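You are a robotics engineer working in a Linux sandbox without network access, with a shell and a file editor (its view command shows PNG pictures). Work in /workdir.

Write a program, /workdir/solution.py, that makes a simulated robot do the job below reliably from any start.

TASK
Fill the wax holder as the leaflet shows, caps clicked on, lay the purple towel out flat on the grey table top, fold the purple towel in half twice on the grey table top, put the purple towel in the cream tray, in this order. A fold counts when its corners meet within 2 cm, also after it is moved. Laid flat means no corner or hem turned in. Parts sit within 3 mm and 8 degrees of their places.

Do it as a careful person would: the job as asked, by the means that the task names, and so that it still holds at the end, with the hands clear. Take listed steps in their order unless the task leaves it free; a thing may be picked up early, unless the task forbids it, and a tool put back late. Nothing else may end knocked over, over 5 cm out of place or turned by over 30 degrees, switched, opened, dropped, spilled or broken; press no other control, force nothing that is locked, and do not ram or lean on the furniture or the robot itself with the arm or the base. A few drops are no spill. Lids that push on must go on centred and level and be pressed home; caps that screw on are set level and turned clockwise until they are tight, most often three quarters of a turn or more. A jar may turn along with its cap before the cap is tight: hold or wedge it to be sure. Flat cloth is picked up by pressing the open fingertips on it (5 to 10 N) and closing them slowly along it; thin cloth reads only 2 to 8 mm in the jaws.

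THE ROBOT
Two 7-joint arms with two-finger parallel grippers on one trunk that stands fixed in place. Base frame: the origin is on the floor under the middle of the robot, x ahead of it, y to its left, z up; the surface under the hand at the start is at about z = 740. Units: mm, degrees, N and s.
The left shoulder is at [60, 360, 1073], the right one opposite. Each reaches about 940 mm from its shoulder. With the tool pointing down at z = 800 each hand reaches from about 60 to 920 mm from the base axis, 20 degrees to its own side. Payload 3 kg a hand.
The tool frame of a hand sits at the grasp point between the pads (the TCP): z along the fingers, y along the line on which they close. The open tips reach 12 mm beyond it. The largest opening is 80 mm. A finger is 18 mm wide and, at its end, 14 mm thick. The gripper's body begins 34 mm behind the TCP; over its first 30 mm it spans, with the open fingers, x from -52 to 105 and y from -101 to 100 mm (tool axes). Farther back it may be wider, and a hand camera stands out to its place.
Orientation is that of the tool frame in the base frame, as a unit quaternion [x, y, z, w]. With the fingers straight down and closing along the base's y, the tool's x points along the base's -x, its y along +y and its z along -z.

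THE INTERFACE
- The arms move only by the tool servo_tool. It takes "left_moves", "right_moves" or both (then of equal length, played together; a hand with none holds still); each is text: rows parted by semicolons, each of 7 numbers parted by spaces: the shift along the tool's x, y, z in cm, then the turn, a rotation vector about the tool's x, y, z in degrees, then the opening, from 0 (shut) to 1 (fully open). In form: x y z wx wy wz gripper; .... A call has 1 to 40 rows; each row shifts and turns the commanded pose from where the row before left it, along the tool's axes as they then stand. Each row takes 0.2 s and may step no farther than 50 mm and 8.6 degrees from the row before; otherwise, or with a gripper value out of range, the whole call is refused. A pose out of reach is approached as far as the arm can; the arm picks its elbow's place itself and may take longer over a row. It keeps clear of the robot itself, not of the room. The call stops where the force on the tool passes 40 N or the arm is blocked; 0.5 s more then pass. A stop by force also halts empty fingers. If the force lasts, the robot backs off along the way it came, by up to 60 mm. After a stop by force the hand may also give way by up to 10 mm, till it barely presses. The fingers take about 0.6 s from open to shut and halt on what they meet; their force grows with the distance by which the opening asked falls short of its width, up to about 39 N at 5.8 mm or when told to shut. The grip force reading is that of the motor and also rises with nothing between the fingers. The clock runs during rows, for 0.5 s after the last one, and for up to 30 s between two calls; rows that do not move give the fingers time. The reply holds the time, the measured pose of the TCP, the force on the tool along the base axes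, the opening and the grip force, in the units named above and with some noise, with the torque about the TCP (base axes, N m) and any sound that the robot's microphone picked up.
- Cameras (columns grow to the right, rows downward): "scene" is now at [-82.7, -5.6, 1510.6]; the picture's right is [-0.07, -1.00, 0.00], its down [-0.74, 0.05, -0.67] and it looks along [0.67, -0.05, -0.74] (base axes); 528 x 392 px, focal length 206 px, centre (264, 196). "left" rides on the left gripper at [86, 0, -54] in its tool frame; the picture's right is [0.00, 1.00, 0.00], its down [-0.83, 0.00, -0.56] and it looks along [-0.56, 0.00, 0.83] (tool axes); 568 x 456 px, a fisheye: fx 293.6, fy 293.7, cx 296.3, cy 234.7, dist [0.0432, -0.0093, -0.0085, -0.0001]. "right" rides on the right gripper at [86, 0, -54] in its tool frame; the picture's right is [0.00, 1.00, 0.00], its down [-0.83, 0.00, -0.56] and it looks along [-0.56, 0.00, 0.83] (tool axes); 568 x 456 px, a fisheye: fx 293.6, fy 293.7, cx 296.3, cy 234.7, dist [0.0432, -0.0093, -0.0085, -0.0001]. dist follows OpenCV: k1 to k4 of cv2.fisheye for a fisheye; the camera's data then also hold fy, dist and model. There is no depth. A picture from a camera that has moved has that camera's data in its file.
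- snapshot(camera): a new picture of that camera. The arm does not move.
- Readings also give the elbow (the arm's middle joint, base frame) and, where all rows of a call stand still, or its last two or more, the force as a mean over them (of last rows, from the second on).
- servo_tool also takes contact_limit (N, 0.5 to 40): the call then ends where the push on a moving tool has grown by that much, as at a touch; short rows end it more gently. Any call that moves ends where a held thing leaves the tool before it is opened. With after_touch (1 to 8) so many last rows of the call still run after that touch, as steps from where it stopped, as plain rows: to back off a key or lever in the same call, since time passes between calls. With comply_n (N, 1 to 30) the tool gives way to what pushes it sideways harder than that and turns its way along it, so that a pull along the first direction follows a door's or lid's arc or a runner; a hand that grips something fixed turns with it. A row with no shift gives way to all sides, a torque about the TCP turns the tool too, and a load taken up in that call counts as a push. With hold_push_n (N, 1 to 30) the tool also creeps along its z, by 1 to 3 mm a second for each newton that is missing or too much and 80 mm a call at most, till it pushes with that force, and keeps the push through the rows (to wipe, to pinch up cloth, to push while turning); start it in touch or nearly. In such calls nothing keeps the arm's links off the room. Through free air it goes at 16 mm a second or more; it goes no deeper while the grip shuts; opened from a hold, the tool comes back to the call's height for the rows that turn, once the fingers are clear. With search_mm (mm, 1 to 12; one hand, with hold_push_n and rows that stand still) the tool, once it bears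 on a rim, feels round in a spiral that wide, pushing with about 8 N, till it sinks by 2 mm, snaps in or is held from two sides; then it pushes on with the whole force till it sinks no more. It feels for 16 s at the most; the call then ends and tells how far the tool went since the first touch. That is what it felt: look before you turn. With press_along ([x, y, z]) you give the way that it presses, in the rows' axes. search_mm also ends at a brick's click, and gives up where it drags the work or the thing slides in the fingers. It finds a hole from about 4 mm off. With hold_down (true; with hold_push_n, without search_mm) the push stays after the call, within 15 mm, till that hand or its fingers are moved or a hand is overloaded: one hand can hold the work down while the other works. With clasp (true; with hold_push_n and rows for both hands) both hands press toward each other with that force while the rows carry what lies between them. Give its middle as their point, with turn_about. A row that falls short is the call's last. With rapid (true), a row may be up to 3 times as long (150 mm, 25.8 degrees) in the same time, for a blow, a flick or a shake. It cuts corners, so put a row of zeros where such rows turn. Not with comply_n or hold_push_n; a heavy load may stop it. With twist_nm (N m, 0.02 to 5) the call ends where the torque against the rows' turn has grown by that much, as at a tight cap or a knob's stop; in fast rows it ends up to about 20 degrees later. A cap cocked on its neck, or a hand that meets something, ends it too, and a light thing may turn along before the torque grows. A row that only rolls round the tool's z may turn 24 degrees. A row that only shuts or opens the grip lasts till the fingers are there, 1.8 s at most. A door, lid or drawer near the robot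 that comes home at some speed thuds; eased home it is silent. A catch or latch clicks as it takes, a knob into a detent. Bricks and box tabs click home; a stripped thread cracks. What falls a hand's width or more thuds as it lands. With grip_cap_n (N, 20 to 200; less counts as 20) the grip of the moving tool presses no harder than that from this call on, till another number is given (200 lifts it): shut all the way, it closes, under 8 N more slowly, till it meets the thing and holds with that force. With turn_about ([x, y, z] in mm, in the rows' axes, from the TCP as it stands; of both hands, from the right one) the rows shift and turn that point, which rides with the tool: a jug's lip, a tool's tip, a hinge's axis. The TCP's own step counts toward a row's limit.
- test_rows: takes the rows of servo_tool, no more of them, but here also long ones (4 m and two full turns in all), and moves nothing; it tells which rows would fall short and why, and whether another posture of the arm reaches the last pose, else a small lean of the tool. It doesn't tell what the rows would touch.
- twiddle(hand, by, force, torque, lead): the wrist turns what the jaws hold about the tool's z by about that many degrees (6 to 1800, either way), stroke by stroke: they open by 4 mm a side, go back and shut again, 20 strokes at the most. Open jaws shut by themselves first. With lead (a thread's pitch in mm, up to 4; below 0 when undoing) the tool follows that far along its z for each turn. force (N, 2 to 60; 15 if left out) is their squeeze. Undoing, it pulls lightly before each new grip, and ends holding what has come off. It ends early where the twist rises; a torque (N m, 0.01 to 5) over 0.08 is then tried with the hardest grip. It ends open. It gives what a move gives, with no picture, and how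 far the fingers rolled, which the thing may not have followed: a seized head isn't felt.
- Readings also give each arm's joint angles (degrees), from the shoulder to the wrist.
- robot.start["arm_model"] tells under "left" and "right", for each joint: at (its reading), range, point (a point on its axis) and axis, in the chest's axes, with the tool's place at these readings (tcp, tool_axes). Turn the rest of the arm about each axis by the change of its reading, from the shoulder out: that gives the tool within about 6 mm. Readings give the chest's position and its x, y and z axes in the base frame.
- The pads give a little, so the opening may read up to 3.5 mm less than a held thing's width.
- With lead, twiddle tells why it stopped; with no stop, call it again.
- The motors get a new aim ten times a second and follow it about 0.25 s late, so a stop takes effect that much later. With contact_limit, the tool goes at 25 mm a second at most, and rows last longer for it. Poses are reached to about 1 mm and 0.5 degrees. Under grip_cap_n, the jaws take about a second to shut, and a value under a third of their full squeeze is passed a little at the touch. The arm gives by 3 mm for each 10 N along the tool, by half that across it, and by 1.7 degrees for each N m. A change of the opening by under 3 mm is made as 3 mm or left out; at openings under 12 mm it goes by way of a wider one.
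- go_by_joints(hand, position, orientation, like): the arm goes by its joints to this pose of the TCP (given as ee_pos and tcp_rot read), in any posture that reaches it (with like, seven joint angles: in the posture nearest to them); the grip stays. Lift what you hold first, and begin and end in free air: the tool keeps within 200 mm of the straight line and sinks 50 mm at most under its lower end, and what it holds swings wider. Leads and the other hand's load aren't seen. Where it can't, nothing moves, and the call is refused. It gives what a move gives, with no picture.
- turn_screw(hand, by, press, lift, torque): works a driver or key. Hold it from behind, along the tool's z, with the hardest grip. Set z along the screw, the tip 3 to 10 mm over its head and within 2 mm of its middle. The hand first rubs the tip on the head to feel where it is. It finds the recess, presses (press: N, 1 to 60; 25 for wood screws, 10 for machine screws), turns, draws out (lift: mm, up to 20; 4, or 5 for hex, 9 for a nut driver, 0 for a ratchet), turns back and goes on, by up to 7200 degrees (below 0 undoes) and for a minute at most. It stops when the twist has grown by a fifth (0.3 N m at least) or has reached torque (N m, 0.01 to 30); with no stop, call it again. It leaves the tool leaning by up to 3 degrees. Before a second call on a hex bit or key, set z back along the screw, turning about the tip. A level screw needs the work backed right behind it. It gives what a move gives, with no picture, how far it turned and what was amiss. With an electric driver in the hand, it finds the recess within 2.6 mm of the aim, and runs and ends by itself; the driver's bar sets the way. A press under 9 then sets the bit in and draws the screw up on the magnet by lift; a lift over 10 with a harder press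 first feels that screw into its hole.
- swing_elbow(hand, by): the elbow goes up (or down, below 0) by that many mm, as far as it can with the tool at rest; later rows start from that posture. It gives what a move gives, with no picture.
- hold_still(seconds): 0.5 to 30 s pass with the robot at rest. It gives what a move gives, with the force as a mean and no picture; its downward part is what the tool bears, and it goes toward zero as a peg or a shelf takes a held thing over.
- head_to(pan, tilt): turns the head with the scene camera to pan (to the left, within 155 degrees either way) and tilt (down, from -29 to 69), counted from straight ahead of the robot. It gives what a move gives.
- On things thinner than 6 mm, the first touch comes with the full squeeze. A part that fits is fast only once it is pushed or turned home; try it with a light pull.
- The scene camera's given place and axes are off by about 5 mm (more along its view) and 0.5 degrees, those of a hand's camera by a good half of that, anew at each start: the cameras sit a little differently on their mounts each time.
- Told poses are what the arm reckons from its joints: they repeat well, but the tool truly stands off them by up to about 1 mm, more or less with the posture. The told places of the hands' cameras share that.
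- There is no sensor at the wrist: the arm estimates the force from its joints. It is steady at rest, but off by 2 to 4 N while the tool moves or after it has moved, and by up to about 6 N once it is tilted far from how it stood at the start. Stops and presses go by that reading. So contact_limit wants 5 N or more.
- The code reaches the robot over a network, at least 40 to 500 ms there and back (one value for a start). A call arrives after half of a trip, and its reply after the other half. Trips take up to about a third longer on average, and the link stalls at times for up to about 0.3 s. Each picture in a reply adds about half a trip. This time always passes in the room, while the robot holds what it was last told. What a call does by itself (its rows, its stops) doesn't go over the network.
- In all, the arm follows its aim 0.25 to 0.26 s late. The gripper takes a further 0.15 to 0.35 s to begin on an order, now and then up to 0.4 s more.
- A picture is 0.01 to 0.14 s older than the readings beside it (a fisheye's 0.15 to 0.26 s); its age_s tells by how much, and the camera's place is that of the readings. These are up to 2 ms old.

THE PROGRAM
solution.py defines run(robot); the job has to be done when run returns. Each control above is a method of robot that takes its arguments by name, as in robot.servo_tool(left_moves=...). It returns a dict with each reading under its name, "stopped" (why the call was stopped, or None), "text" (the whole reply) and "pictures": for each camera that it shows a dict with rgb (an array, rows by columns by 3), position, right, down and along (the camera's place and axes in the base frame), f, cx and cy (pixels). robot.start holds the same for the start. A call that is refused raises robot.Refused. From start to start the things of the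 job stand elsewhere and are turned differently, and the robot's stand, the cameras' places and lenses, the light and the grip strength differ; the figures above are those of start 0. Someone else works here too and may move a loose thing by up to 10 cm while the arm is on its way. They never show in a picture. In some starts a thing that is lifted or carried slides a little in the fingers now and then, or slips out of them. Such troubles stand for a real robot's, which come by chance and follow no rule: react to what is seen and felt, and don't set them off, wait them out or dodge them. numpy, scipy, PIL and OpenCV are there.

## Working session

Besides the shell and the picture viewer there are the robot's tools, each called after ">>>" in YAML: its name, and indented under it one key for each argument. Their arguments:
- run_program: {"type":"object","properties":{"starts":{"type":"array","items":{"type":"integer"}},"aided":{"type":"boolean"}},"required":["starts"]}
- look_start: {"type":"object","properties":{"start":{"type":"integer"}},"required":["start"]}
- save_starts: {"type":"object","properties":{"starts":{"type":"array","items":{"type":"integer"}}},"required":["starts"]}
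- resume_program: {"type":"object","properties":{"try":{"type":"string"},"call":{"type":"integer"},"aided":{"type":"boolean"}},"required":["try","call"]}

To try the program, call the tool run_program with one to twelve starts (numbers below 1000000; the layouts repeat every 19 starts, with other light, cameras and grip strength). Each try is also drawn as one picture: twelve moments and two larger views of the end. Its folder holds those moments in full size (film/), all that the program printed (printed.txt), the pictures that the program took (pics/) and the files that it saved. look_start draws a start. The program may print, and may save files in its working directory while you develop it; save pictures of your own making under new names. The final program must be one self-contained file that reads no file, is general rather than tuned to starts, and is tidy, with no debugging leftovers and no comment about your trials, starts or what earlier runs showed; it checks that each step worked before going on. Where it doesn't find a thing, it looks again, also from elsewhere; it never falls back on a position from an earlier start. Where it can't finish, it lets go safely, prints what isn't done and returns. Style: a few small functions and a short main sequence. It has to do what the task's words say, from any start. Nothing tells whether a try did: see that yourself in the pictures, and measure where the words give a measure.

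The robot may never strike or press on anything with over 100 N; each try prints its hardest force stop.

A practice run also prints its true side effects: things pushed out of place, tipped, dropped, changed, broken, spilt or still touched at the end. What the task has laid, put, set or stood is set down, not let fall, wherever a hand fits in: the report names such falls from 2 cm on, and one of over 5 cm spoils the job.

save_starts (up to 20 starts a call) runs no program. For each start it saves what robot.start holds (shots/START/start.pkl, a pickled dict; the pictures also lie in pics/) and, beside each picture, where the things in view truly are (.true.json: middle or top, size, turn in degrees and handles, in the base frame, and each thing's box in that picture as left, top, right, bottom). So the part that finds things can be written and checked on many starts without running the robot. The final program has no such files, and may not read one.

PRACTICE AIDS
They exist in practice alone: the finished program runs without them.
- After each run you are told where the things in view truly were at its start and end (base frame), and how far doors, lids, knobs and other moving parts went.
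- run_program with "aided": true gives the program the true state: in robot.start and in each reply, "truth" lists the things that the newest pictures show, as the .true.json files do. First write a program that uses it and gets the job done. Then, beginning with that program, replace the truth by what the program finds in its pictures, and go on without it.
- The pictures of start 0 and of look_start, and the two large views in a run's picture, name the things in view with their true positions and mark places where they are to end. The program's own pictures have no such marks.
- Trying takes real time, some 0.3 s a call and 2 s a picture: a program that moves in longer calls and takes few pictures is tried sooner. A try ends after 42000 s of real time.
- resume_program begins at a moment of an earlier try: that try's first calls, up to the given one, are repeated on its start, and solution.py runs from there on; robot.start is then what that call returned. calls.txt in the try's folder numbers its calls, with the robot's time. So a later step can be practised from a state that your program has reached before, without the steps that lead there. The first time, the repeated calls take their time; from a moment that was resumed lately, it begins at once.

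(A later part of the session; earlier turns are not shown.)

```bash
cd /workdir; wc -l src/*.py; cat src/a_core.py; cat src/g_main.py
```

```text
  250 src/a_core.py
  122 src/b_things.py
  267 src/c_vision.py
  126 src/d_plan.py
  460 src/e_holder.py
   86 src/f_sight.py
  276 src/f_towel.py
  168 src/f_wfold.py
   30 src/g_main.py
 1785 total
"""Fill the wax holder, then lay the towel flat, fold it twice and put it in the tray.

Lengths are in mm and angles in degrees, in the robot's base frame.
"""
from collections import namedtuple
from contextlib import contextmanager
from functools import lru_cache
from itertools import product

import cv2
import numpy as np
from scipy import ndimage
from scipy.spatial import cKDTree
from scipy.spatial.transform import Rotation

TABLE = 740.0
TABLE_SIZE = np.array([730.0, 1380.0])
ABOVE_PARTS = 884.0
HIGH = 1060.0  # the fingers clear all that stands on the table
UP = np.array([0.0, 0.0, 1.0])
DOWN = Rotation.from_quat([0, 1, 0, 0])
SIDE = {"left": 1, "right": -1}
OTHER = {"left": "right", "right": "left"}
SHOULDER = {hand: np.array([60.0, 360.0 * side, 1073.0]) for hand, side in SIDE.items()}
PLAIN_POSTURE = [0, 0, 0, 130, 0, 55, 0]
WRIST_RADIUS = 78.0
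LEAST_REACH = 222.0  # from the shoulder to the wrist, with the elbow all but fully bent


class Failed(Exception):
    """A step that could not be done."""


class Surprise(Exception):
    """Something is not as it was last seen; a fresh look may put it right."""


@contextmanager
def looking_again():
    """Give up the steps in hand at a surprise, and say why."""
    try:
        yield
    except Surprise as surprise:
        print("looking again:", surprise)


# ---------------------------------------------------------------- geometry

def about(axis, angle):
    return Rotation.from_euler(axis, angle, degrees=True)


def facing(yaw=0.0, tilt=0.0, roll=0.0):
    """Fingers down and turned by yaw; tilt swings them away from the camera, roll to the tool's y."""
    return about("z", yaw) * DOWN * about("y", -tilt) * about("x", -roll)


def unit(v):
    return np.asarray(v, float) / (np.linalg.norm(v) + 1e-12)


def at(xy, z):
    return np.array([xy[0], xy[1], z], float)


def heading(v):
    return np.degrees(np.arctan2(v[1], v[0]))


def wrap(angle, period=360.0):
    return (angle + period / 2) % period - period / 2


class Pose(namedtuple("Pose", "pos rot")):
    """A frame: where its origin is and how it is turned."""

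    def __mul__(self, other):
        return Pose(self.apply(other.pos), self.rot * other.rot)

    def apply(self, points):
        return self.pos + np.asarray(points, float) @ self.rot.as_matrix().T

    def inv(self):
        return Pose(-self.rot.inv().apply(self.pos), self.rot.inv())

    def raised(self, by):
        return Pose(self.pos + by * UP, self.rot)

    def tilt(self):
        return np.degrees(np.arccos(np.clip(self.rot.apply(UP)[2], -1, 1)))


def standing(x, y, yaw=0.0, z=TABLE):
    return Pose(np.array([x, y, z], float), about("z", yaw))


def lying(pose):
    return bool(45 < pose.tilt() < 135)


def nudge(change):
    """The frame for a shift in mm and a turn in degrees."""
    return Pose(np.array(change[:3], float), Rotation.from_rotvec(change[3:], degrees=True))


def lean_and_yaw(hand, pos, rot):
    """Split an orientation into a lean and the yaw that lies within the wrist's range."""
    axis = rot.apply(UP)
    lean = np.cross(-UP, axis)
    lean *= np.arctan2(np.linalg.norm(lean), -axis[2]) / (np.linalg.norm(lean) + 1e-12)
    yaw = heading((Rotation.from_rotvec(-lean) * rot).apply([-1, 0, 0]))
    middle = heading(pos - SHOULDER[hand]) - 45 * SIDE[hand]
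    return lean, middle + wrap(yaw - middle)


# ---------------------------------------------------------------- arms

Way = namedtuple("Way", "pos rot opening", defaults=(None, None, None))


def wrist_of(hand, tool):
    """Where the wrist is for a pose of the tool, counted from the shoulder."""
    axis, offset = tool.rot.apply(UP), tool.pos - SHOULDER[hand]
    return offset - 207 * axis - 88 * unit(np.cross(axis, np.cross(UP, offset)))


def uncramped(hand, way):
    """A way, shifted away from the shoulder if the elbow can't bend enough for it."""
    wrist = wrist_of(hand, way)
    short = np.sqrt(max(0, LEAST_REACH ** 2 - wrist[2] ** 2)) - np.linalg.norm(wrist[:2])
    return way._replace(pos=way.pos + max(0, short) * unit(at(wrist, 0)))


def path(hand, start, ways, step, turn, least_rows=1):
    """Poses, one for each row, that lead from the start through the ways."""
    poses = [start]
    for way in ways:
        last = poses[-1]
        way = Way(*(old if new is None else new for old, new in zip(last, way)))
        lean, yaw = lean_and_yaw(hand, last.pos, last.rot)
        to_lean, to_yaw = lean_and_yaw(hand, way.pos, way.rot)
        angle = abs(to_yaw - yaw) + np.degrees(np.linalg.norm(to_lean - lean))
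        rows = int(np.ceil(max(np.linalg.norm(way.pos - last.pos) / step, angle / turn, least_rows)))
        for s in np.arange(1, rows + 1) / rows:
            rot = Rotation.from_rotvec(lean + s * (to_lean - lean)) * facing(yaw + s * (to_yaw - yaw))
            poses.append(Way(last.pos + s * (way.pos - last.pos), rot, way.opening))
    return poses[1:]


class Rig:
    """The robot, with its latest readings and the corrections for its hand cameras."""

    def __init__(self, robot):
        self.robot = robot
        self.now = robot.start
        self.opening = {hand: self.width(hand) for hand in SIDE}
        self.mount = {hand: np.zeros(6) for hand in SIDE}

    def pos(self, hand):
        return np.array(self.now[hand + "_ee_pos"], float)

    def rot(self, hand):
        return Rotation.from_quat(self.now[hand + "_tcp_rot"])

    def width(self, hand):
        return self.now[hand + "_grip_width"]

    def holds(self, hand):
        """Whether the jaws were told to shut and have something between them."""
        return self.opening[hand] == 0 and 0.8 < self.width(hand) < 50

    def tool(self, hand):
        return Pose(self.pos(hand), self.rot(hand))

    def heard(self, sound):
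        return any(line.startswith("heard") and sound in line for line in self.now["text"].splitlines())

    def wait(self, seconds):
        self.now = self.robot.hold_still(seconds=seconds)

    def look(self, hand):
        self.wait(0.5)
        picture = self.robot.snapshot(camera=hand)["pictures"][hand]
        return View(picture, self.tool(hand), self.width(hand), self.mount[hand])

    def paths(self, ways, step, turn):
        """For each hand the poses that lead through its ways; the hands arrive at each way together."""
        poses = {hand: [Way(*self.tool(hand), self.opening[hand])] for hand in ways}
        for stops in zip(*ways.values()):
            rows = max(len(path(hand, poses[hand][-1], [stop], step, turn)) for hand, stop in zip(ways, stops))
            for hand, stop in zip(ways, stops):
                poses[hand] += path(hand, poses[hand][-1], [stop], step, turn, rows)
        return {hand: [uncramped(hand, pose) for pose in poses[hand][1:]] for hand in ways}

    def rows(self, hand, poses):
        pos, rot, rows = self.pos(hand), self.rot(hand), []
        for pose in poses:
            shift = rot.inv().apply(pose.pos - pos) / 10
            turn = (rot.inv() * pose.rot).as_rotvec(degrees=True)
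            rows.append(" ".join("%.4f" % v for v in (*shift, *turn, np.clip(pose.opening / 80, 0, 1))))
            pos, rot = pose.pos, pose.rot
        return "; ".join(rows)

    def move(self, ways, step=34, turn=8, **limits):
        """Play the ways of one or both hands; tell whether all of them were reached."""
        goals = self.paths(ways, step, turn)
        for first in range(0, max(map(len, goals.values())), 40):
            part = {hand: poses[first:first + 40] for hand, poses in goals.items()}
            self.now = self.robot.servo_tool(
                **{hand + "_moves": self.rows(hand, part[hand]) for hand in part}, **limits)
            self.opening.update({hand: part[hand][-1].opening for hand in part})
            if self.now["stopped"] or not all(self.near(hand, part[hand][-1]) for hand in part):
                return False
        return True

    def near(self, hand, pose):
        off = (self.rot(hand).inv() * pose.rot).magnitude()
        return np.linalg.norm(self.pos(hand) - pose.pos) < 8 and np.degrees(off) < 4

    def stay(self, hands, opening=None, rows=1, **limits):
        """Rows that stand still, to work the jaws or to press."""
        for hand in hands:
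            self.opening[hand] = self.opening[hand] if opening is None else opening
        self.now = self.robot.servo_tool(**{
            hand + "_moves": "; ".join(["0 0 0 0 0 0 %.4f" % min(self.opening[hand] / 80, 1)] * rows)
            for hand in hands}, **limits)
        return not self.now["stopped"]

    def can(self, hand, ways):
        """Whether the arm could follow the ways from its present posture."""
        rows = self.rows(hand, self.paths({hand: ways}, 400, 90)[hand])
        try:
            return "fall short" not in self.robot.test_rows(**{hand + "_moves": rows})["text"]
        except self.robot.Refused:
            return False

    def wound(self, hand):
        """Whether the elbow has wandered far from its plain posture."""
        return abs(self.now[hand + "_joint angles"][2]) > 30 or self.flipped(hand)

    def flipped(self, hand):
        """Whether the wrist has turned over, which leaves it little room to bend."""
        return abs(self.now[hand + "_joint angles"][4]) > 100

    def unwind(self, hand):
        try:
            self.now = self.robot.go_by_joints(hand=hand, position=self.pos(hand).tolist(), like=PLAIN_POSTURE,
                                               orientation=self.rot(hand).as_quat().tolist())
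        except self.robot.Refused:
            pass


# ---------------------------------------------------------------- the job

def leave(bench):
    """Put down what is still held and take both hands clear."""
    with looking_again():
        if bench.hold:
            bench.use(bench.hold.hand)
            for spot in free_spots(bench, bench.hold.part, bench.hand)[:1]:
                set_on_table(bench, Pose(at(spot, TABLE), bench.tool().rot))
        lay_down(bench)
        for hand in SIDE:
            step_aside(bench, hand)


def run(robot):
    bench = Bench(Rig(robot))
    to_do = ["fill the wax holder", "lay out and fold the towel and put it in the tray"]
    try:
        survey(bench, calibrate=True)
        calibrate_right(bench)
        find_tray(bench)
        fill_holder(bench)
        del to_do[0]
        put_towel_away(bench)
        print("done")
    except (Failed, Surprise) as trouble:
        print("%s; not done: %s" % (trouble, "; ".join(to_do)))
    leave(bench)
```

```bash
cd /workdir; cat src/f_sight.py
```

```text
# ---------------------------------------------------------------- seeing the towel

TOWEL_LENGTH, TOWEL_WIDTH = 409.0, 296.0
Tip = namedtuple("Tip", "doubt index point outward")


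def towel_outline(views, middle, height):
    """The towel's outline at a height above the table, counter-clockwise, a point for each millimetre."""
    grid = middle + 1.5 * np.stack(np.mgrid[-260:260, -260:260], -1)
    cloth = np.full(grid.shape[:2], 2.0)
    for view in views:
        pixels, seen = view.level_plane(grid, height)
        cloth = np.where(seen, np.minimum(cloth, sample(view.likeness("purple"), pixels)), cloth)
    points = largest_patch(ndimage.binary_closing((cloth > 0.5) & (cloth < 2), iterations=2), grid)
    if len(points) < 100:
        raise Surprise("the towel is not in view")
    points = ndimage.gaussian_filter1d(points, 1.2, axis=0, mode="wrap")
    points = points[::int(np.sign(cv2.contourArea(points.astype(np.float32), oriented=True)))]
    run = np.r_[0, np.cumsum(np.linalg.norm(np.diff(points, axis=0), axis=1))]
    return np.stack([np.interp(np.arange(run[-1] + 1), run, column) for column in points.T], 1)


def tip_at(outline, index):
    """Judge a point of an outline as a corner of the towel: two straight hems that meet about square."""
    hems = [np.take(outline, index + way * np.arange(6, 40), 0, mode="wrap") - outline[index] for way in (1, -1)]
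    doubt, runs = 0, []
    for hem in hems:
        run = unit(hem[17:].mean(0) - hem[:17].mean(0))
        aside = hem @ [run[1], -run[0]]
        doubt, runs = doubt + 4 * aside.std() + 2 * abs(aside.mean()), runs + [run]
    angle = (heading(runs[1]) - heading(runs[0])) % 360
    return Tip(doubt + max(0.6 * (angle - 90), 0.2 * (85 - angle), 0), index, outline[index], -unit(runs[0] + runs[1]))


def tips_of(outline):
    """The places where an outline may show a corner of the towel."""
    tips = [tip_at(outline, index) for index in range(len(outline))]
    doubts = np.array([tip.doubt for tip in tips])
    return [tips[i] for i in np.flatnonzero(doubts == ndimage.minimum_filter1d(doubts, 51, mode="wrap")) if doubts[i] < 50]


def bulk_at(views, tip):
    """How much the cloth at a tip stands up from the table, as a fold does and a corner doesn't."""
    inward = [about("z", turn).apply(at(-tip.outward, 0))[:2] for turn in (-20, 0, 20)]
    spots = np.concatenate([tip.point + depth * np.array(inward) for depth in range(8, 33, 6)])
    high, low = ([view.project(np.insert(spots, 2, TABLE + height, axis=1)) for view in views] for height in (35, 5))
    filled = np.min([sample(view.likeness("purple"), pixels) for view, pixels in zip(views, high)], axis=0)
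    shades = [np.log(sample(view.soft, pixels).sum(1) + 1) for view, pixels in zip(views, low)]
    return filled.mean() + 1.5 * (shades[0] - shades[-1]).std()


def corners_in(outline):
    """Where the outermost edges of about a rectangle meet: near left, near right, far right, far left."""
    turn, corners = about("z", wrap(cv2.minAreaRect(outline.astype(np.float32))[2], 90)).as_matrix()[:2, :2], []
    for signs in ([-1, 1], [-1, -1], [1, -1], [1, 1]):
        points = outline @ turn * signs
        close = np.linalg.norm(points - points[points.sum(1).argmax()], axis=1) < 25
        corners.append(turn @ (points[close].max(0) * signs))
    return np.array(corners)


def sides_of(corners):
    """The lengths of the near, right, far and left sides."""
    return np.linalg.norm(np.roll(corners, -1, 0) - corners, axis=1)


def ahead_of(corners):
    return unit(corners[2:].sum(0) - corners[:2].sum(0))


def doubt_at(outline, point):
    return tip_at(outline, np.linalg.norm(outline - point, axis=1).argmin()).doubt


def area_of(outline):
    """The share of the whole towel that an outline takes in."""
    return cv2.contourArea(outline.astype(np.float32)) / TOWEL_LENGTH / TOWEL_WIDTH


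def lies_flat(outline):
    """Whether an outline is that of the whole towel, long side ahead, with no corner or hem turned in."""
    corners = corners_in(outline)
    return (area_of(outline) > 0.975 and max(doubt_at(outline, corner) for corner in corners) < 25
            and np.allclose(sides_of(corners), [TOWEL_WIDTH - 2, TOWEL_LENGTH + 3] * 2, atol=17))
```

```bash
cd /workdir; cat src/f_towel.py
```

```text
# ---------------------------------------------------------------- handling the towel

AHEAD, ACROSS = np.eye(3)[:2]
PINCH_LEVEL = TABLE + 15
# The course that lays the hanging towel toward the robot: how far ahead of the near hem's place, and how high.
COURSE = [(440, 1180), (440, 1155), (300, 1050), (185, 950), (97, 850), (60, 795), (40, 768)]
Corner = namedtuple("Corner", "hand tip hem")


def leaning(hand, pos, rot, most=55):
    """A pose of the tool, leant ahead or back as little as lets the arm reach it with ease."""
    poses = [(abs(angle), Pose(pos, about("y", angle) * rot)) for angle in sorted(range(-most, most + 1, 5), key=abs)]
    return min(poses, key=lambda pose: 1.5 * pose[0] + strain(hand, pose[1]))[1]


def lane_of(bench):
    """The right and left bounds of the free stretch of table between the tray and the holder."""
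    return bench.tray.apply(TRAY.skin)[:, 1].max(), bench.holder.apply(HOLDER.skin)[:, 1].min()


def leaflet_foot(bench, y):
    """How far ahead the towel can lie at a place in the lane."""
    ends = bench.leaflet.apply(LEAFLET.solids[0].corners[[2, 1]])
    return np.interp([y - TOWEL_WIDTH / 2, y + TOWEL_WIDTH / 2], ends[:, 1], ends[:, 0]).min()


def far_limit(bench, y):
    """How far ahead the upright hands can work at a place in the lane."""
    return min(745, leaflet_foot(bench, y) - 105)


def towel_place(bench):
    """Where the middle of the flat towel's near hem is to lie, for the hands to work on it most easily."""
    right, left = lane_of(bench)
    spaces, options = [bench.space(hand=hand) for hand in SIDE], []
    for y in np.arange(right + 155, max(left - 150, right + 160), 8):
        x, far = min(max(bench.corner[0] + 20, 300), leaflet_foot(bench, y) - TOWEL_LENGTH - 3), far_limit(bench, y)
        costs = [space.cost(Pose(np.array([ahead, y + side * 125, z]), facing(-90 * side)), 50)
                 for space, side in zip(spaces, SIDE.values())
                 for ahead, z in ((x + 15, 760), (x + 60, 795), (x + 100, 850), (far - 90, 850), (far - 35, 772))]
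        options.append((np.minimum(costs, 200).sum() + abs(y) / 5 + max(0, right + 195 - y), x, y))
    return np.array(min(options)[1:])


def carry(bench, ways, **limits):
    """Move hands that hold the towel."""
    arrived = bench.rig.move(ways, **{"step": 18, **limits})
    if not all(bench.rig.holds(hand) for hand in ways):
        raise Surprise("the towel slipped out")
    return arrived


def look_down(bench):
    """The views of both hands from above the towel."""
    rig, (x, y), ways = bench.rig, bench.towel, {}
    for hand, side in SIDE.items():
        if rig.flipped(hand):
            step_aside(bench, hand)
        above = np.array([np.clip(x, 400, 720), np.clip(y, -330, 250) + 110 * side, 1000])
        ways[hand] = [Way(at(rig.pos(hand), max(rig.pos(hand)[2], 950))),
                      Way(*leaning(hand, above, facing(-90 * side, -10)), 80)]
    rig.move(ways)
    return [rig.look(hand) for hand in SIDE]


def overlook(bench, height=4):
    """Find the towel's outline at a height above the table."""
    for _ in range(3):
        middle, bench.views = bench.towel, look_down(bench)
        outline = towel_outline(bench.views, middle, height)
        bench.towel = (outline.min(0) + outline.max(0)) / 2
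        if np.linalg.norm(bench.towel - middle) < 70:
            break
    return outline


def step_aside(bench, hand):
    bench.hand = hand
    bench.park()


def release(bench, hands, opening, onward=np.zeros(3)):
    """Open the jaws, the trailing finger at rest, and leave upward, brushing the hem onward."""
    rig = bench.rig
    stops = [(opening / 2, 0), (opening / 2, 0), (opening / 2, 0), (opening / 2, 12), (55, 20), (55, 85)]
    rig.move({hand: [Way(*leaning(hand, rig.pos(hand) + by * onward + lift * UP, rig.rot(hand), 20 * (lift > 0)), opening)
                     for by, lift in stops] for hand in hands}, step=20)


def slide(bench, starts, ways):
    """Press on the cloth with the open fingertips and slide it over the table."""
    rig, hands = bench.rig, list(starts)
    if rig.move({hand: [Way(*start.raised(130), 80), Way(*start.raised(20))] for hand, start in starts.items()}):
        rig.move({hand: [Way(*start)] for hand, start in starts.items()}, step=5, contact_limit=6)
        rig.stay(hands, rows=4, hold_push_n=4)
        rig.move({hand: [Way(at(way.pos, rig.pos(hand)[2]), way.rot) for way in ways[hand]] for hand in hands},
                 step=12, turn=6, hold_push_n=4)
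        release(bench, hands, 80)


def pinch(bench, tools, opening, push, least=0):
    """Press the open fingertips on the cloth and shut them along it; tell whether all hands hold enough of it."""
    rig, hands = bench.rig, list(tools)
    if not rig.move({hand: [Way(*tool.raised(70), opening), Way(*tool.raised(30))] for hand, tool in tools.items()}):
        return False
    rig.move({hand: [Way(*tool)] for hand, tool in tools.items()}, step=5, contact_limit=10)
    rig.stay(hands, rows=4, hold_push_n=push)
    rig.stay(hands, 0, hold_push_n=push)
    rig.move({hand: [Way(tool.pos + 22 * UP)] for hand, tool in tools.items()}, step=10)
    rig.stay(hands, 0)
    if all(rig.holds(hand) and rig.width(hand) > least for hand in hands):
        return True
    release(bench, hands, opening)


def corner_pinch(tip, turn, tilt):
    """The pose of the tool at a corner, turned from its bisector toward one of the hems."""
    inward = heading(tip.outward) + 180
    return Pose(at(tip.point, PINCH_LEVEL) + about("z", inward + turn / 4).apply([29, 0, 0]), facing(inward + turn, tilt))


def corner_pinches(bench, hand, tip, hem):
    """Turns and tilts with which a hand can take a corner, the best first; hem is 1 or -1 for the hem to close across."""
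    space, options = bench.space(hand=hand), []
    for turn, tilt in product((-60, -45, -30, 30, 45, 60), range(-30, 41, 10)):
        cost = space.cost(corner_pinch(tip, turn, tilt).raised(4), 60)
        options.append((cost + abs(tilt) + 2 * min(abs(turn + 45 * hem), 50), turn, tilt))
    return ranked(options)


def choose_corners(bench, outline, tried):
    """The likeliest two corners of a short hem, the far one first; failing that, one corner to draw the towel out by.

    What was tried before on a towel that lay much the same way counts for less.
    """
    options, corners = [], {hand: [] for hand in SIDE}
    for tip in tips_of(outline):
        doubt = tip.doubt + 16 * bulk_at(bench.views, tip) + 30 * (tip.point[0] < bench.corner[0])
        for hand, hem in product(SIDE, (1, -1)):
            for cost, _, _ in corner_pinches(bench, hand, tip, hem)[:1]:
                corners[hand].append((doubt + cost / 12, Corner(hand, tip, hem)))
                options.append((doubt + cost / 12 + 65, [Corner(hand, tip, hem)]))
    for (one, left), (other, right) in product(*corners.values()):
        length, span = left.hem * (right.tip.index - left.tip.index) % len(outline), left.tip.point - right.tip.point
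        if left.hem != right.hem and np.linalg.norm(span) > 170 and span[1] > -0.2 * abs(span[0]):
            misfit = max((length - 295) / 5, (275 - length) / 8, 0)
            options.append((one + other + misfit + 4 * right.hem, [left, right][::1 if span[0] > 0 else -1]))

    def mark(chosen):
        return np.r_[np.mean([corner.tip.point for corner in chosen], axis=0), 100 * len(chosen), 1000 * area_of(outline)]

    options = [(cost + 30 * sum(np.allclose(mark(chosen), old, atol=40) for old in tried), chosen) for cost, chosen in options]
    if not options:
        raise Surprise("the towel can't be reached")
    tried.append(mark(ranked(options)[0][1]))
    return ranked(options)[0][1]


def take_corner(bench, hand, tip, hem):
    """Pinch a corner, with a fresh close look before each try."""
    rig = bench.rig

    def approach(turn, tilt):
        tool = corner_pinch(tip, turn, tilt)
        return [Way(at(rig.pos(hand), 915)), Way(at(tool.pos, 915), tool.rot, 52), Way(at(tool.pos, 840)), Way(*tool)]

    for opening in (52, 58, 46):
        grip = next((grip for _, *grip in corner_pinches(bench, hand, tip, hem) if rig.can(hand, approach(*grip))), None)
        if grip is None or not rig.move({hand: approach(*grip)[:-1]}):
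            break
        tips = tips_of(towel_outline([rig.look(hand)], tip.point, 6))
        again = min(tips, key=lambda one: one.doubt + np.linalg.norm(one.point - tip.point) / 2, default=None)
        if again is None or np.linalg.norm(again.point - tip.point) > 45:
            break
        tip, swing = again, wrap(heading(again.outward) - heading(tip.outward))
        if pinch(bench, {hand: corner_pinch(tip, grip[0] - swing + np.clip(swing, -15, 15), grip[1])}, opening, 7):
            return
    raise Surprise("the towel's corner can't be taken")


def make_room(bench, corner):
    """Swing and lean the hand that holds one corner aside, as far as the other hand needs for the next."""
    hand, pivot, options = OTHER[corner.hand], corner.tip.point, []
    tool, needed = bench.rig.tool(hand), corner_pinch(corner.tip, *corner_pinches(bench, *corner)[0][1:])
    hem = at(tool.pos[:2] - pivot, 0)
    for lean, swing in product((0, 10, 20, 30), (0, 15)):
        turn = about("z", np.clip(wrap(90 * SIDE[hand] - heading(hem)), -swing, swing))
        aside = Pose(at(pivot, 805) + 0.93 * turn.apply(hem), about("x", -lean * SIDE[hand]) * turn * tool.rot)
        room = min(gap(BODY, needed.raised(by).inv().apply(aside.apply(HAND.skin))) for by in (0, 80, 160))
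        options.append((bench.space(hand=hand).cost(aside, 20) + (lean + swing) / 2 - 3 * min(room, 40), aside))
    for _, aside in ranked(options)[:1]:
        carry(bench, {hand: [Way(*aside)]})


def take_corners(bench, corners):
    step_aside(bench, OTHER[corners[0].hand])
    take_corner(bench, *corners[0])
    for corner in corners[1:]:
        make_room(bench, corner)
        take_corner(bench, *corner)


def draw_nearer(bench, outline):
    """Slide a spread towel whose best corners lie too far ahead toward the robot; tell whether that was needed."""
    corners = corners_in(outline)
    near_flaw, _, far_flaw, _ = abs(sides_of(corners) - TOWEL_WIDTH) + [
        doubt_at(outline, corners[i]) + doubt_at(outline, corners[i - 3]) for i in range(4)]
    y = corners[2:, 1].mean()
    by = corners[2:, 0].max() - far_limit(bench, y) - 35
    if by < 15 or far_flaw > min(45, near_flaw - 15) or area_of(outline) < 0.6:
        return False
    starts = {hand: Pose(np.array([far_limit(bench, y) - 5, y + 85 * side, PINCH_LEVEL]), facing(-90 * side))
              for hand, side in SIDE.items()}
    slide(bench, starts, {hand: [Way(start.pos - by * AHEAD)] for hand, start in starts.items()})
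    return True


def abreast(hands, x, y, z, span):
    """Ways that hold the towel's corners side by side, with the jaws across the hem."""
    return {hand: Way(*leaning(hand, np.array([x, y + SIDE[hand] * span / 2, z]), facing(-90 * SIDE[hand])))
            for hand in hands}


def in_step(stops):
    """Each hand's ways, from a list of stops for the hands together."""
    return {hand: [stop[hand] for stop in stops] for hand in stops[0]}


def hang(bench, hands):
    """Lift the held corners till the towel hangs, and stretch the hem between them; return the hands' span."""
    rig, y, span = bench.rig, bench.place[1], 190 * (len(hands) - 1)
    x = np.clip(bench.place[0] + 200, 500, 620)
    lifted, ends = {hand: Way(at(rig.pos(hand), 900), rig.rot(hand)) for hand in hands}, abreast(hands, x, y, 1180, span)
    half = {hand: path(hand, lifted[hand], [ends[hand]], np.inf, np.inf, 2)[0] for hand in hands}
    middle = np.mean([way.pos for way in half.values()], axis=0)
    half = {hand: Way(middle + max(span / 2, np.linalg.norm(way.pos - middle)) * unit(way.pos - middle), way.rot)
            for hand, way in half.items()}
    if carry(bench, in_step([lifted, half, ends])) and span:
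        carry(bench, in_step([abreast(hands, x, y, 1180, 290)]), step=2, contact_limit=5)
        span = rig.pos("left")[1] - rig.pos("right")[1] - 6
    return span


def lay_down(bench):
    """Lay what the hands hold of the towel at its place, drawing it toward the robot."""
    for _ in SIDE:
        hands = [hand for hand in SIDE if bench.rig.holds(hand)]
        if not hands:
            return
        x, y = bench.place
        with looking_again():
            if len(hands) == 1:
                step_aside(bench, OTHER[hands[0]])
            span = hang(bench, hands)
            stops = [abreast(hands, min(x + ahead, 945 if span else 860), y, z, span) for ahead, z in COURSE]
            if not (carry(bench, in_step(stops), step=15) or carry(bench, in_step(stops[-3:]))):
                carry(bench, {hand: [Way(at(bench.rig.pos(hand), 790))] for hand in hands})
            release(bench, hands, 26, -AHEAD)
            bench.towel = np.array([x + TOWEL_LENGTH / 2, y])


def lay_flat(bench):
    """Lay the towel out, again if need be, till it is flat; return its outline."""
    tried = []
    for _ in range(14):
        with looking_again():
            outline = overlook(bench)
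            if lies_flat(outline):
                return outline
            if draw_nearer(bench, outline):
                outline = overlook(bench)
            take_corners(bench, choose_corners(bench, outline, tried))
        lay_down(bench)
    raise Failed("the towel does not lie flat")
```

```bash
cd /workdir; cat src/f_wfold.py
```

```text
# ---------------------------------------------------------------- folding

# How to fold: the pinch (from the hem, from the sides, opening, lean and push), the arc and where it ends.
# The first fold ends a little aside, since in the second the inner layer has the shorter way round.
Fold = namedtuple("Fold", "layers inside inset opening lean push least rise end_height end_lean short aside size")
FIRST_FOLD = Fold(1, 15, 30, 50, 0, 7, 0, 105, 772, 0, 41, -12, (298, 207))
SECOND_FOLD = Fold(2, 18, 28, 52, 6, 8, 5.6, 55, 788, -15, 64, 0, (207, 149))
LAYER = 5.0
PILE = 14.0  # four layers under a fingertip


def hem_poses(corners, ahead, offset, inset, z, lean):
    """The poses of both hands at the left and right corner of a hem; lean points the fingers ahead."""
    turn = about("z", heading(ahead))
    return {hand: Pose(at(corner, z) + turn.apply([offset[0], offset[1] - side * inset, 0]),
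                       turn * about("y", -lean) * facing(-90 * side))
            for (hand, side), corner in zip(SIDE.items(), corners)}


def corners_below(bench, layers):
    """The towel's corners, each as the hand on its side sees it."""
    left, right = (corners_in(towel_outline([bench.rig.look(hand)], bench.towel, layers * LAYER)) for hand in SIDE)
    return np.array([left[0], right[1], right[2], left[3]])


def take_hem(bench, outline, how):
    """Pinch the near hem at both ends, with all of its layers; return the towel's corners and the hands' poses."""
    rig, z = bench.rig, PINCH_LEVEL + (how.opening / 2 + 14) * np.sin(np.radians(how.lean))
    for attempt in range(4):
        corners, opening = corners_in(outline), how.opening + 4 * attempt
        tools = hem_poses(corners[:2], ahead_of(corners), (how.inside, 0), how.inset, z, how.lean)
        rig.move({hand: [Way(at(tool.pos, 880), tool.rot, opening)] for hand, tool in tools.items()})
        near = corners_below(bench, how.layers)[:2]
        tools = hem_poses(near, ahead_of(corners), (how.inside, 0), how.inset, z, how.lean)
        if np.allclose(near, corners[:2], atol=15) and pinch(bench, tools, opening, how.push, how.least):
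            return corners, tools
        outline = overlook(bench, how.layers * LAYER)
    raise Surprise("the towel's hem can't be taken")


def swing_over(bench, starts, far_corners, ahead, how, arc):
    """Carry the hem along a part of an arc to the far corners, given in shares of its length and its height."""
    ends = hem_poses(far_corners, ahead, (-how.short, how.aside), how.inset, how.end_height, how.end_lean)
    ways = {hand: [] for hand in SIDE}
    for hand, (share, height) in product(SIDE, arc):
        start, end = starts[hand], ends[hand]
        pos = start.pos + share * (end.pos - start.pos) + height * how.rise * UP
        turn = Rotation.from_rotvec(share * (end.rot * start.rot.inv()).as_rotvec())
        ways[hand].append(Way(*leaning(hand, pos, turn * start.rot)))
    carry(bench, ways, step=20)


def is_folded(outline, how):
    """Whether an outline has the size that a true fold leaves, and is about as full."""
    sides = np.sort(sides_of(corners_in(outline)))
    return area_of(outline) > 0.46 / how.layers and np.allclose(sides, sorted(how.size * 2), atol=14)


def fold(bench, outline, how):
    """Fold the near hem onto the far one; return the new outline."""
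    rig = bench.rig
    corners, tools = take_hem(bench, outline, how)
    ahead, (far, y) = ahead_of(corners), corners[2:].mean(0)
    back = max(30, far - min(745, far_limit(bench, y) + 35)) * ahead
    starts = {hand: Pose(at(tool.pos[:2] - back, 776), tool.rot) for hand, tool in tools.items()}
    carry(bench, {hand: [Way(*leaning(hand, *start))] for hand, start in starts.items()})
    swing_over(bench, starts, corners[:1:-1] - back, ahead, how, [(0.15, 0.55), (0.35, 1), (0.62, 0.85)])
    seen = corners_below(bench, how.layers)
    swing_over(bench, starts, seen[:1:-1], ahead, how, [(0.88, 0.12), (1, 0)])
    release(bench, list(SIDE), 20 + 8 * how.layers, at(ahead, 0))
    bench.towel = seen[2:].mean(0) - ahead * how.size[1] / 2
    outline = overlook(bench, 2 * how.layers * LAYER)
    if not is_folded(outline, how):
        raise Surprise("the fold's corners don't meet")
    return outline


def spin(bench, outline):
    """Press on the folded towel with the open right hand and turn it, its open edge to the left; return its outline."""
    corners, (x, y) = corners_in(outline), bench.place
    start = Pose(at(corners.mean(0), PINCH_LEVEL + 7), facing(heading(ahead_of(corners))))
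    right, left = lane_of(bench)
    roomy = np.array([x + 170, max(y, right + 187)])
    bench.towel = np.minimum(roomy, [np.inf, left - 215])
    bench.rig.move({"left": [Way(np.array([480, 330, 1000]))]})
    slide(bench, {"right": start}, {"right": [Way(roomy, start.rot), Way(roomy, facing(108)), Way(bench.towel, facing(95))]})
    outline = overlook(bench, 2 * LAYER)
    if not np.allclose(sides_of(corners_in(outline)), FIRST_FOLD.size[::-1] * 2, atol=25):
        raise Surprise("the folded towel did not turn")
    return outline


def astride(pin, turn, opening):
    """The way that has the inner fingertip on the folded towel and the outer one on the table beside it."""
    rot = turn * facing(roll=-np.degrees(np.arcsin(PILE / (max(opening, 34) + 14))))
    return Way(pin - rot.apply([0, -max(opening, 16) / 2, 12]), rot, opening)


def draw_flat(bench):
    """Open the right hand with its outer finger at rest, so that the inner one draws the gathered edge flat."""
    rig = bench.rig
    rig.stay(["right"], rows=4, hold_push_n=5)
    ways = [Way(rig.tool("right").apply([0, -by, 0]), opening=min(80, 20 + 2 * by)) for by in range(2, 37, 2)]
    rig.move({"right": ways}, hold_push_n=5)
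    rig.move({"right": [Way(rig.pos("right") + 90 * UP)]}, step=15)


def gather(bench, outline):
    """Pin the towel with one finger and gather its open edge with the other; tell whether all layers are held."""
    rig, corners = bench.rig, corners_in(outline)
    turn = about("z", heading(ahead_of(corners)))
    inward = turn.apply([-48, -76, 0])
    rig.move({"right": [astride(at(corners[3], 890) + inward, turn, 80)]})
    corner = corners_in(towel_outline([rig.look("right")], bench.towel, PILE))[3]
    pin = at(corner, TABLE + PILE) + inward
    if not (np.allclose(corner, corners[3], atol=15) and rig.move({"right": [astride(pin + 25 * UP, turn, 80)]})):
        return False
    rig.move({"right": [astride(pin, turn, 80)]}, step=5, contact_limit=10)
    rig.stay(["right"], rows=4, hold_push_n=9)
    pin[2] += rig.pos("right")[2] - astride(pin, turn, 80).pos[2]
    rig.move({"right": [astride(pin, turn, opening) for opening in (*range(76, 19, -4), 0)]}, hold_push_n=9)
    rig.stay(["right"], 0)
    if rig.width("right") > 14.2:
        return True
    rig.move({"right": [Way(rig.pos("right") + 8 * UP, turn * DOWN)]})
    draw_flat(bench)


def lay_in_tray(bench):
    """Lift the gathered towel, turn it lengthwise to the tray and trail it in."""
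    frame, start = bench.tray * standing(0, 0, 90 if bench.tray.pos[0] > 520 else -90, 0), bench.rig.pos("right")
    lift = [Way(at(start - inward * ACROSS, z)) for inward, z in ((5, 805), (60, 905), (120, 990))]
    lay = [Way(*leaning("right", at(frame.apply([25, 95 - inward, 0]), z), frame.rot * DOWN))
           for inward, z in ((170, 990), (170, 905), (110, 850), (50, 805), (0, 776))]
    carry(bench, {"right": lift + lay}, turn=6)
    draw_flat(bench)
    bench.towel = bench.tray.pos[:2]


def put_in_tray(bench, outline):
    step_aside(bench, "left")
    find_tray(bench)
    for _ in range(3):
        if gather(bench, outline):
            lay_in_tray(bench)
        view = bench.look_from(Pose(at(bench.towel + [60, 0], 980), facing(0, -20)))
        outline = towel_outline([view], bench.towel, 4 * LAYER)
        bench.towel = outline.mean(0)
        if not is_folded(outline, SECOND_FOLD):
            raise Surprise("the towel has come unfolded")
        if TRAY.solids[0].depth(bench.tray.inv().apply(np.insert(outline, 2, TABLE + 10, axis=1))).min() > -3:
            return
    raise Surprise("the towel is not in the tray")


def put_towel_away(bench):
    bench.towel = bench.cloth[:, :2].mean(0)
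    bench.cloth = bench.cloth[:0]
    bench.place = towel_place(bench)
    for _ in range(3):
        with looking_again():
            outline = fold(bench, lay_flat(bench), FIRST_FOLD)
            outline = fold(bench, spin(bench, outline), SECOND_FOLD)
            return put_in_tray(bench, outline)
        lay_down(bench)
    raise Failed("the towel is not folded and in the tray")
```

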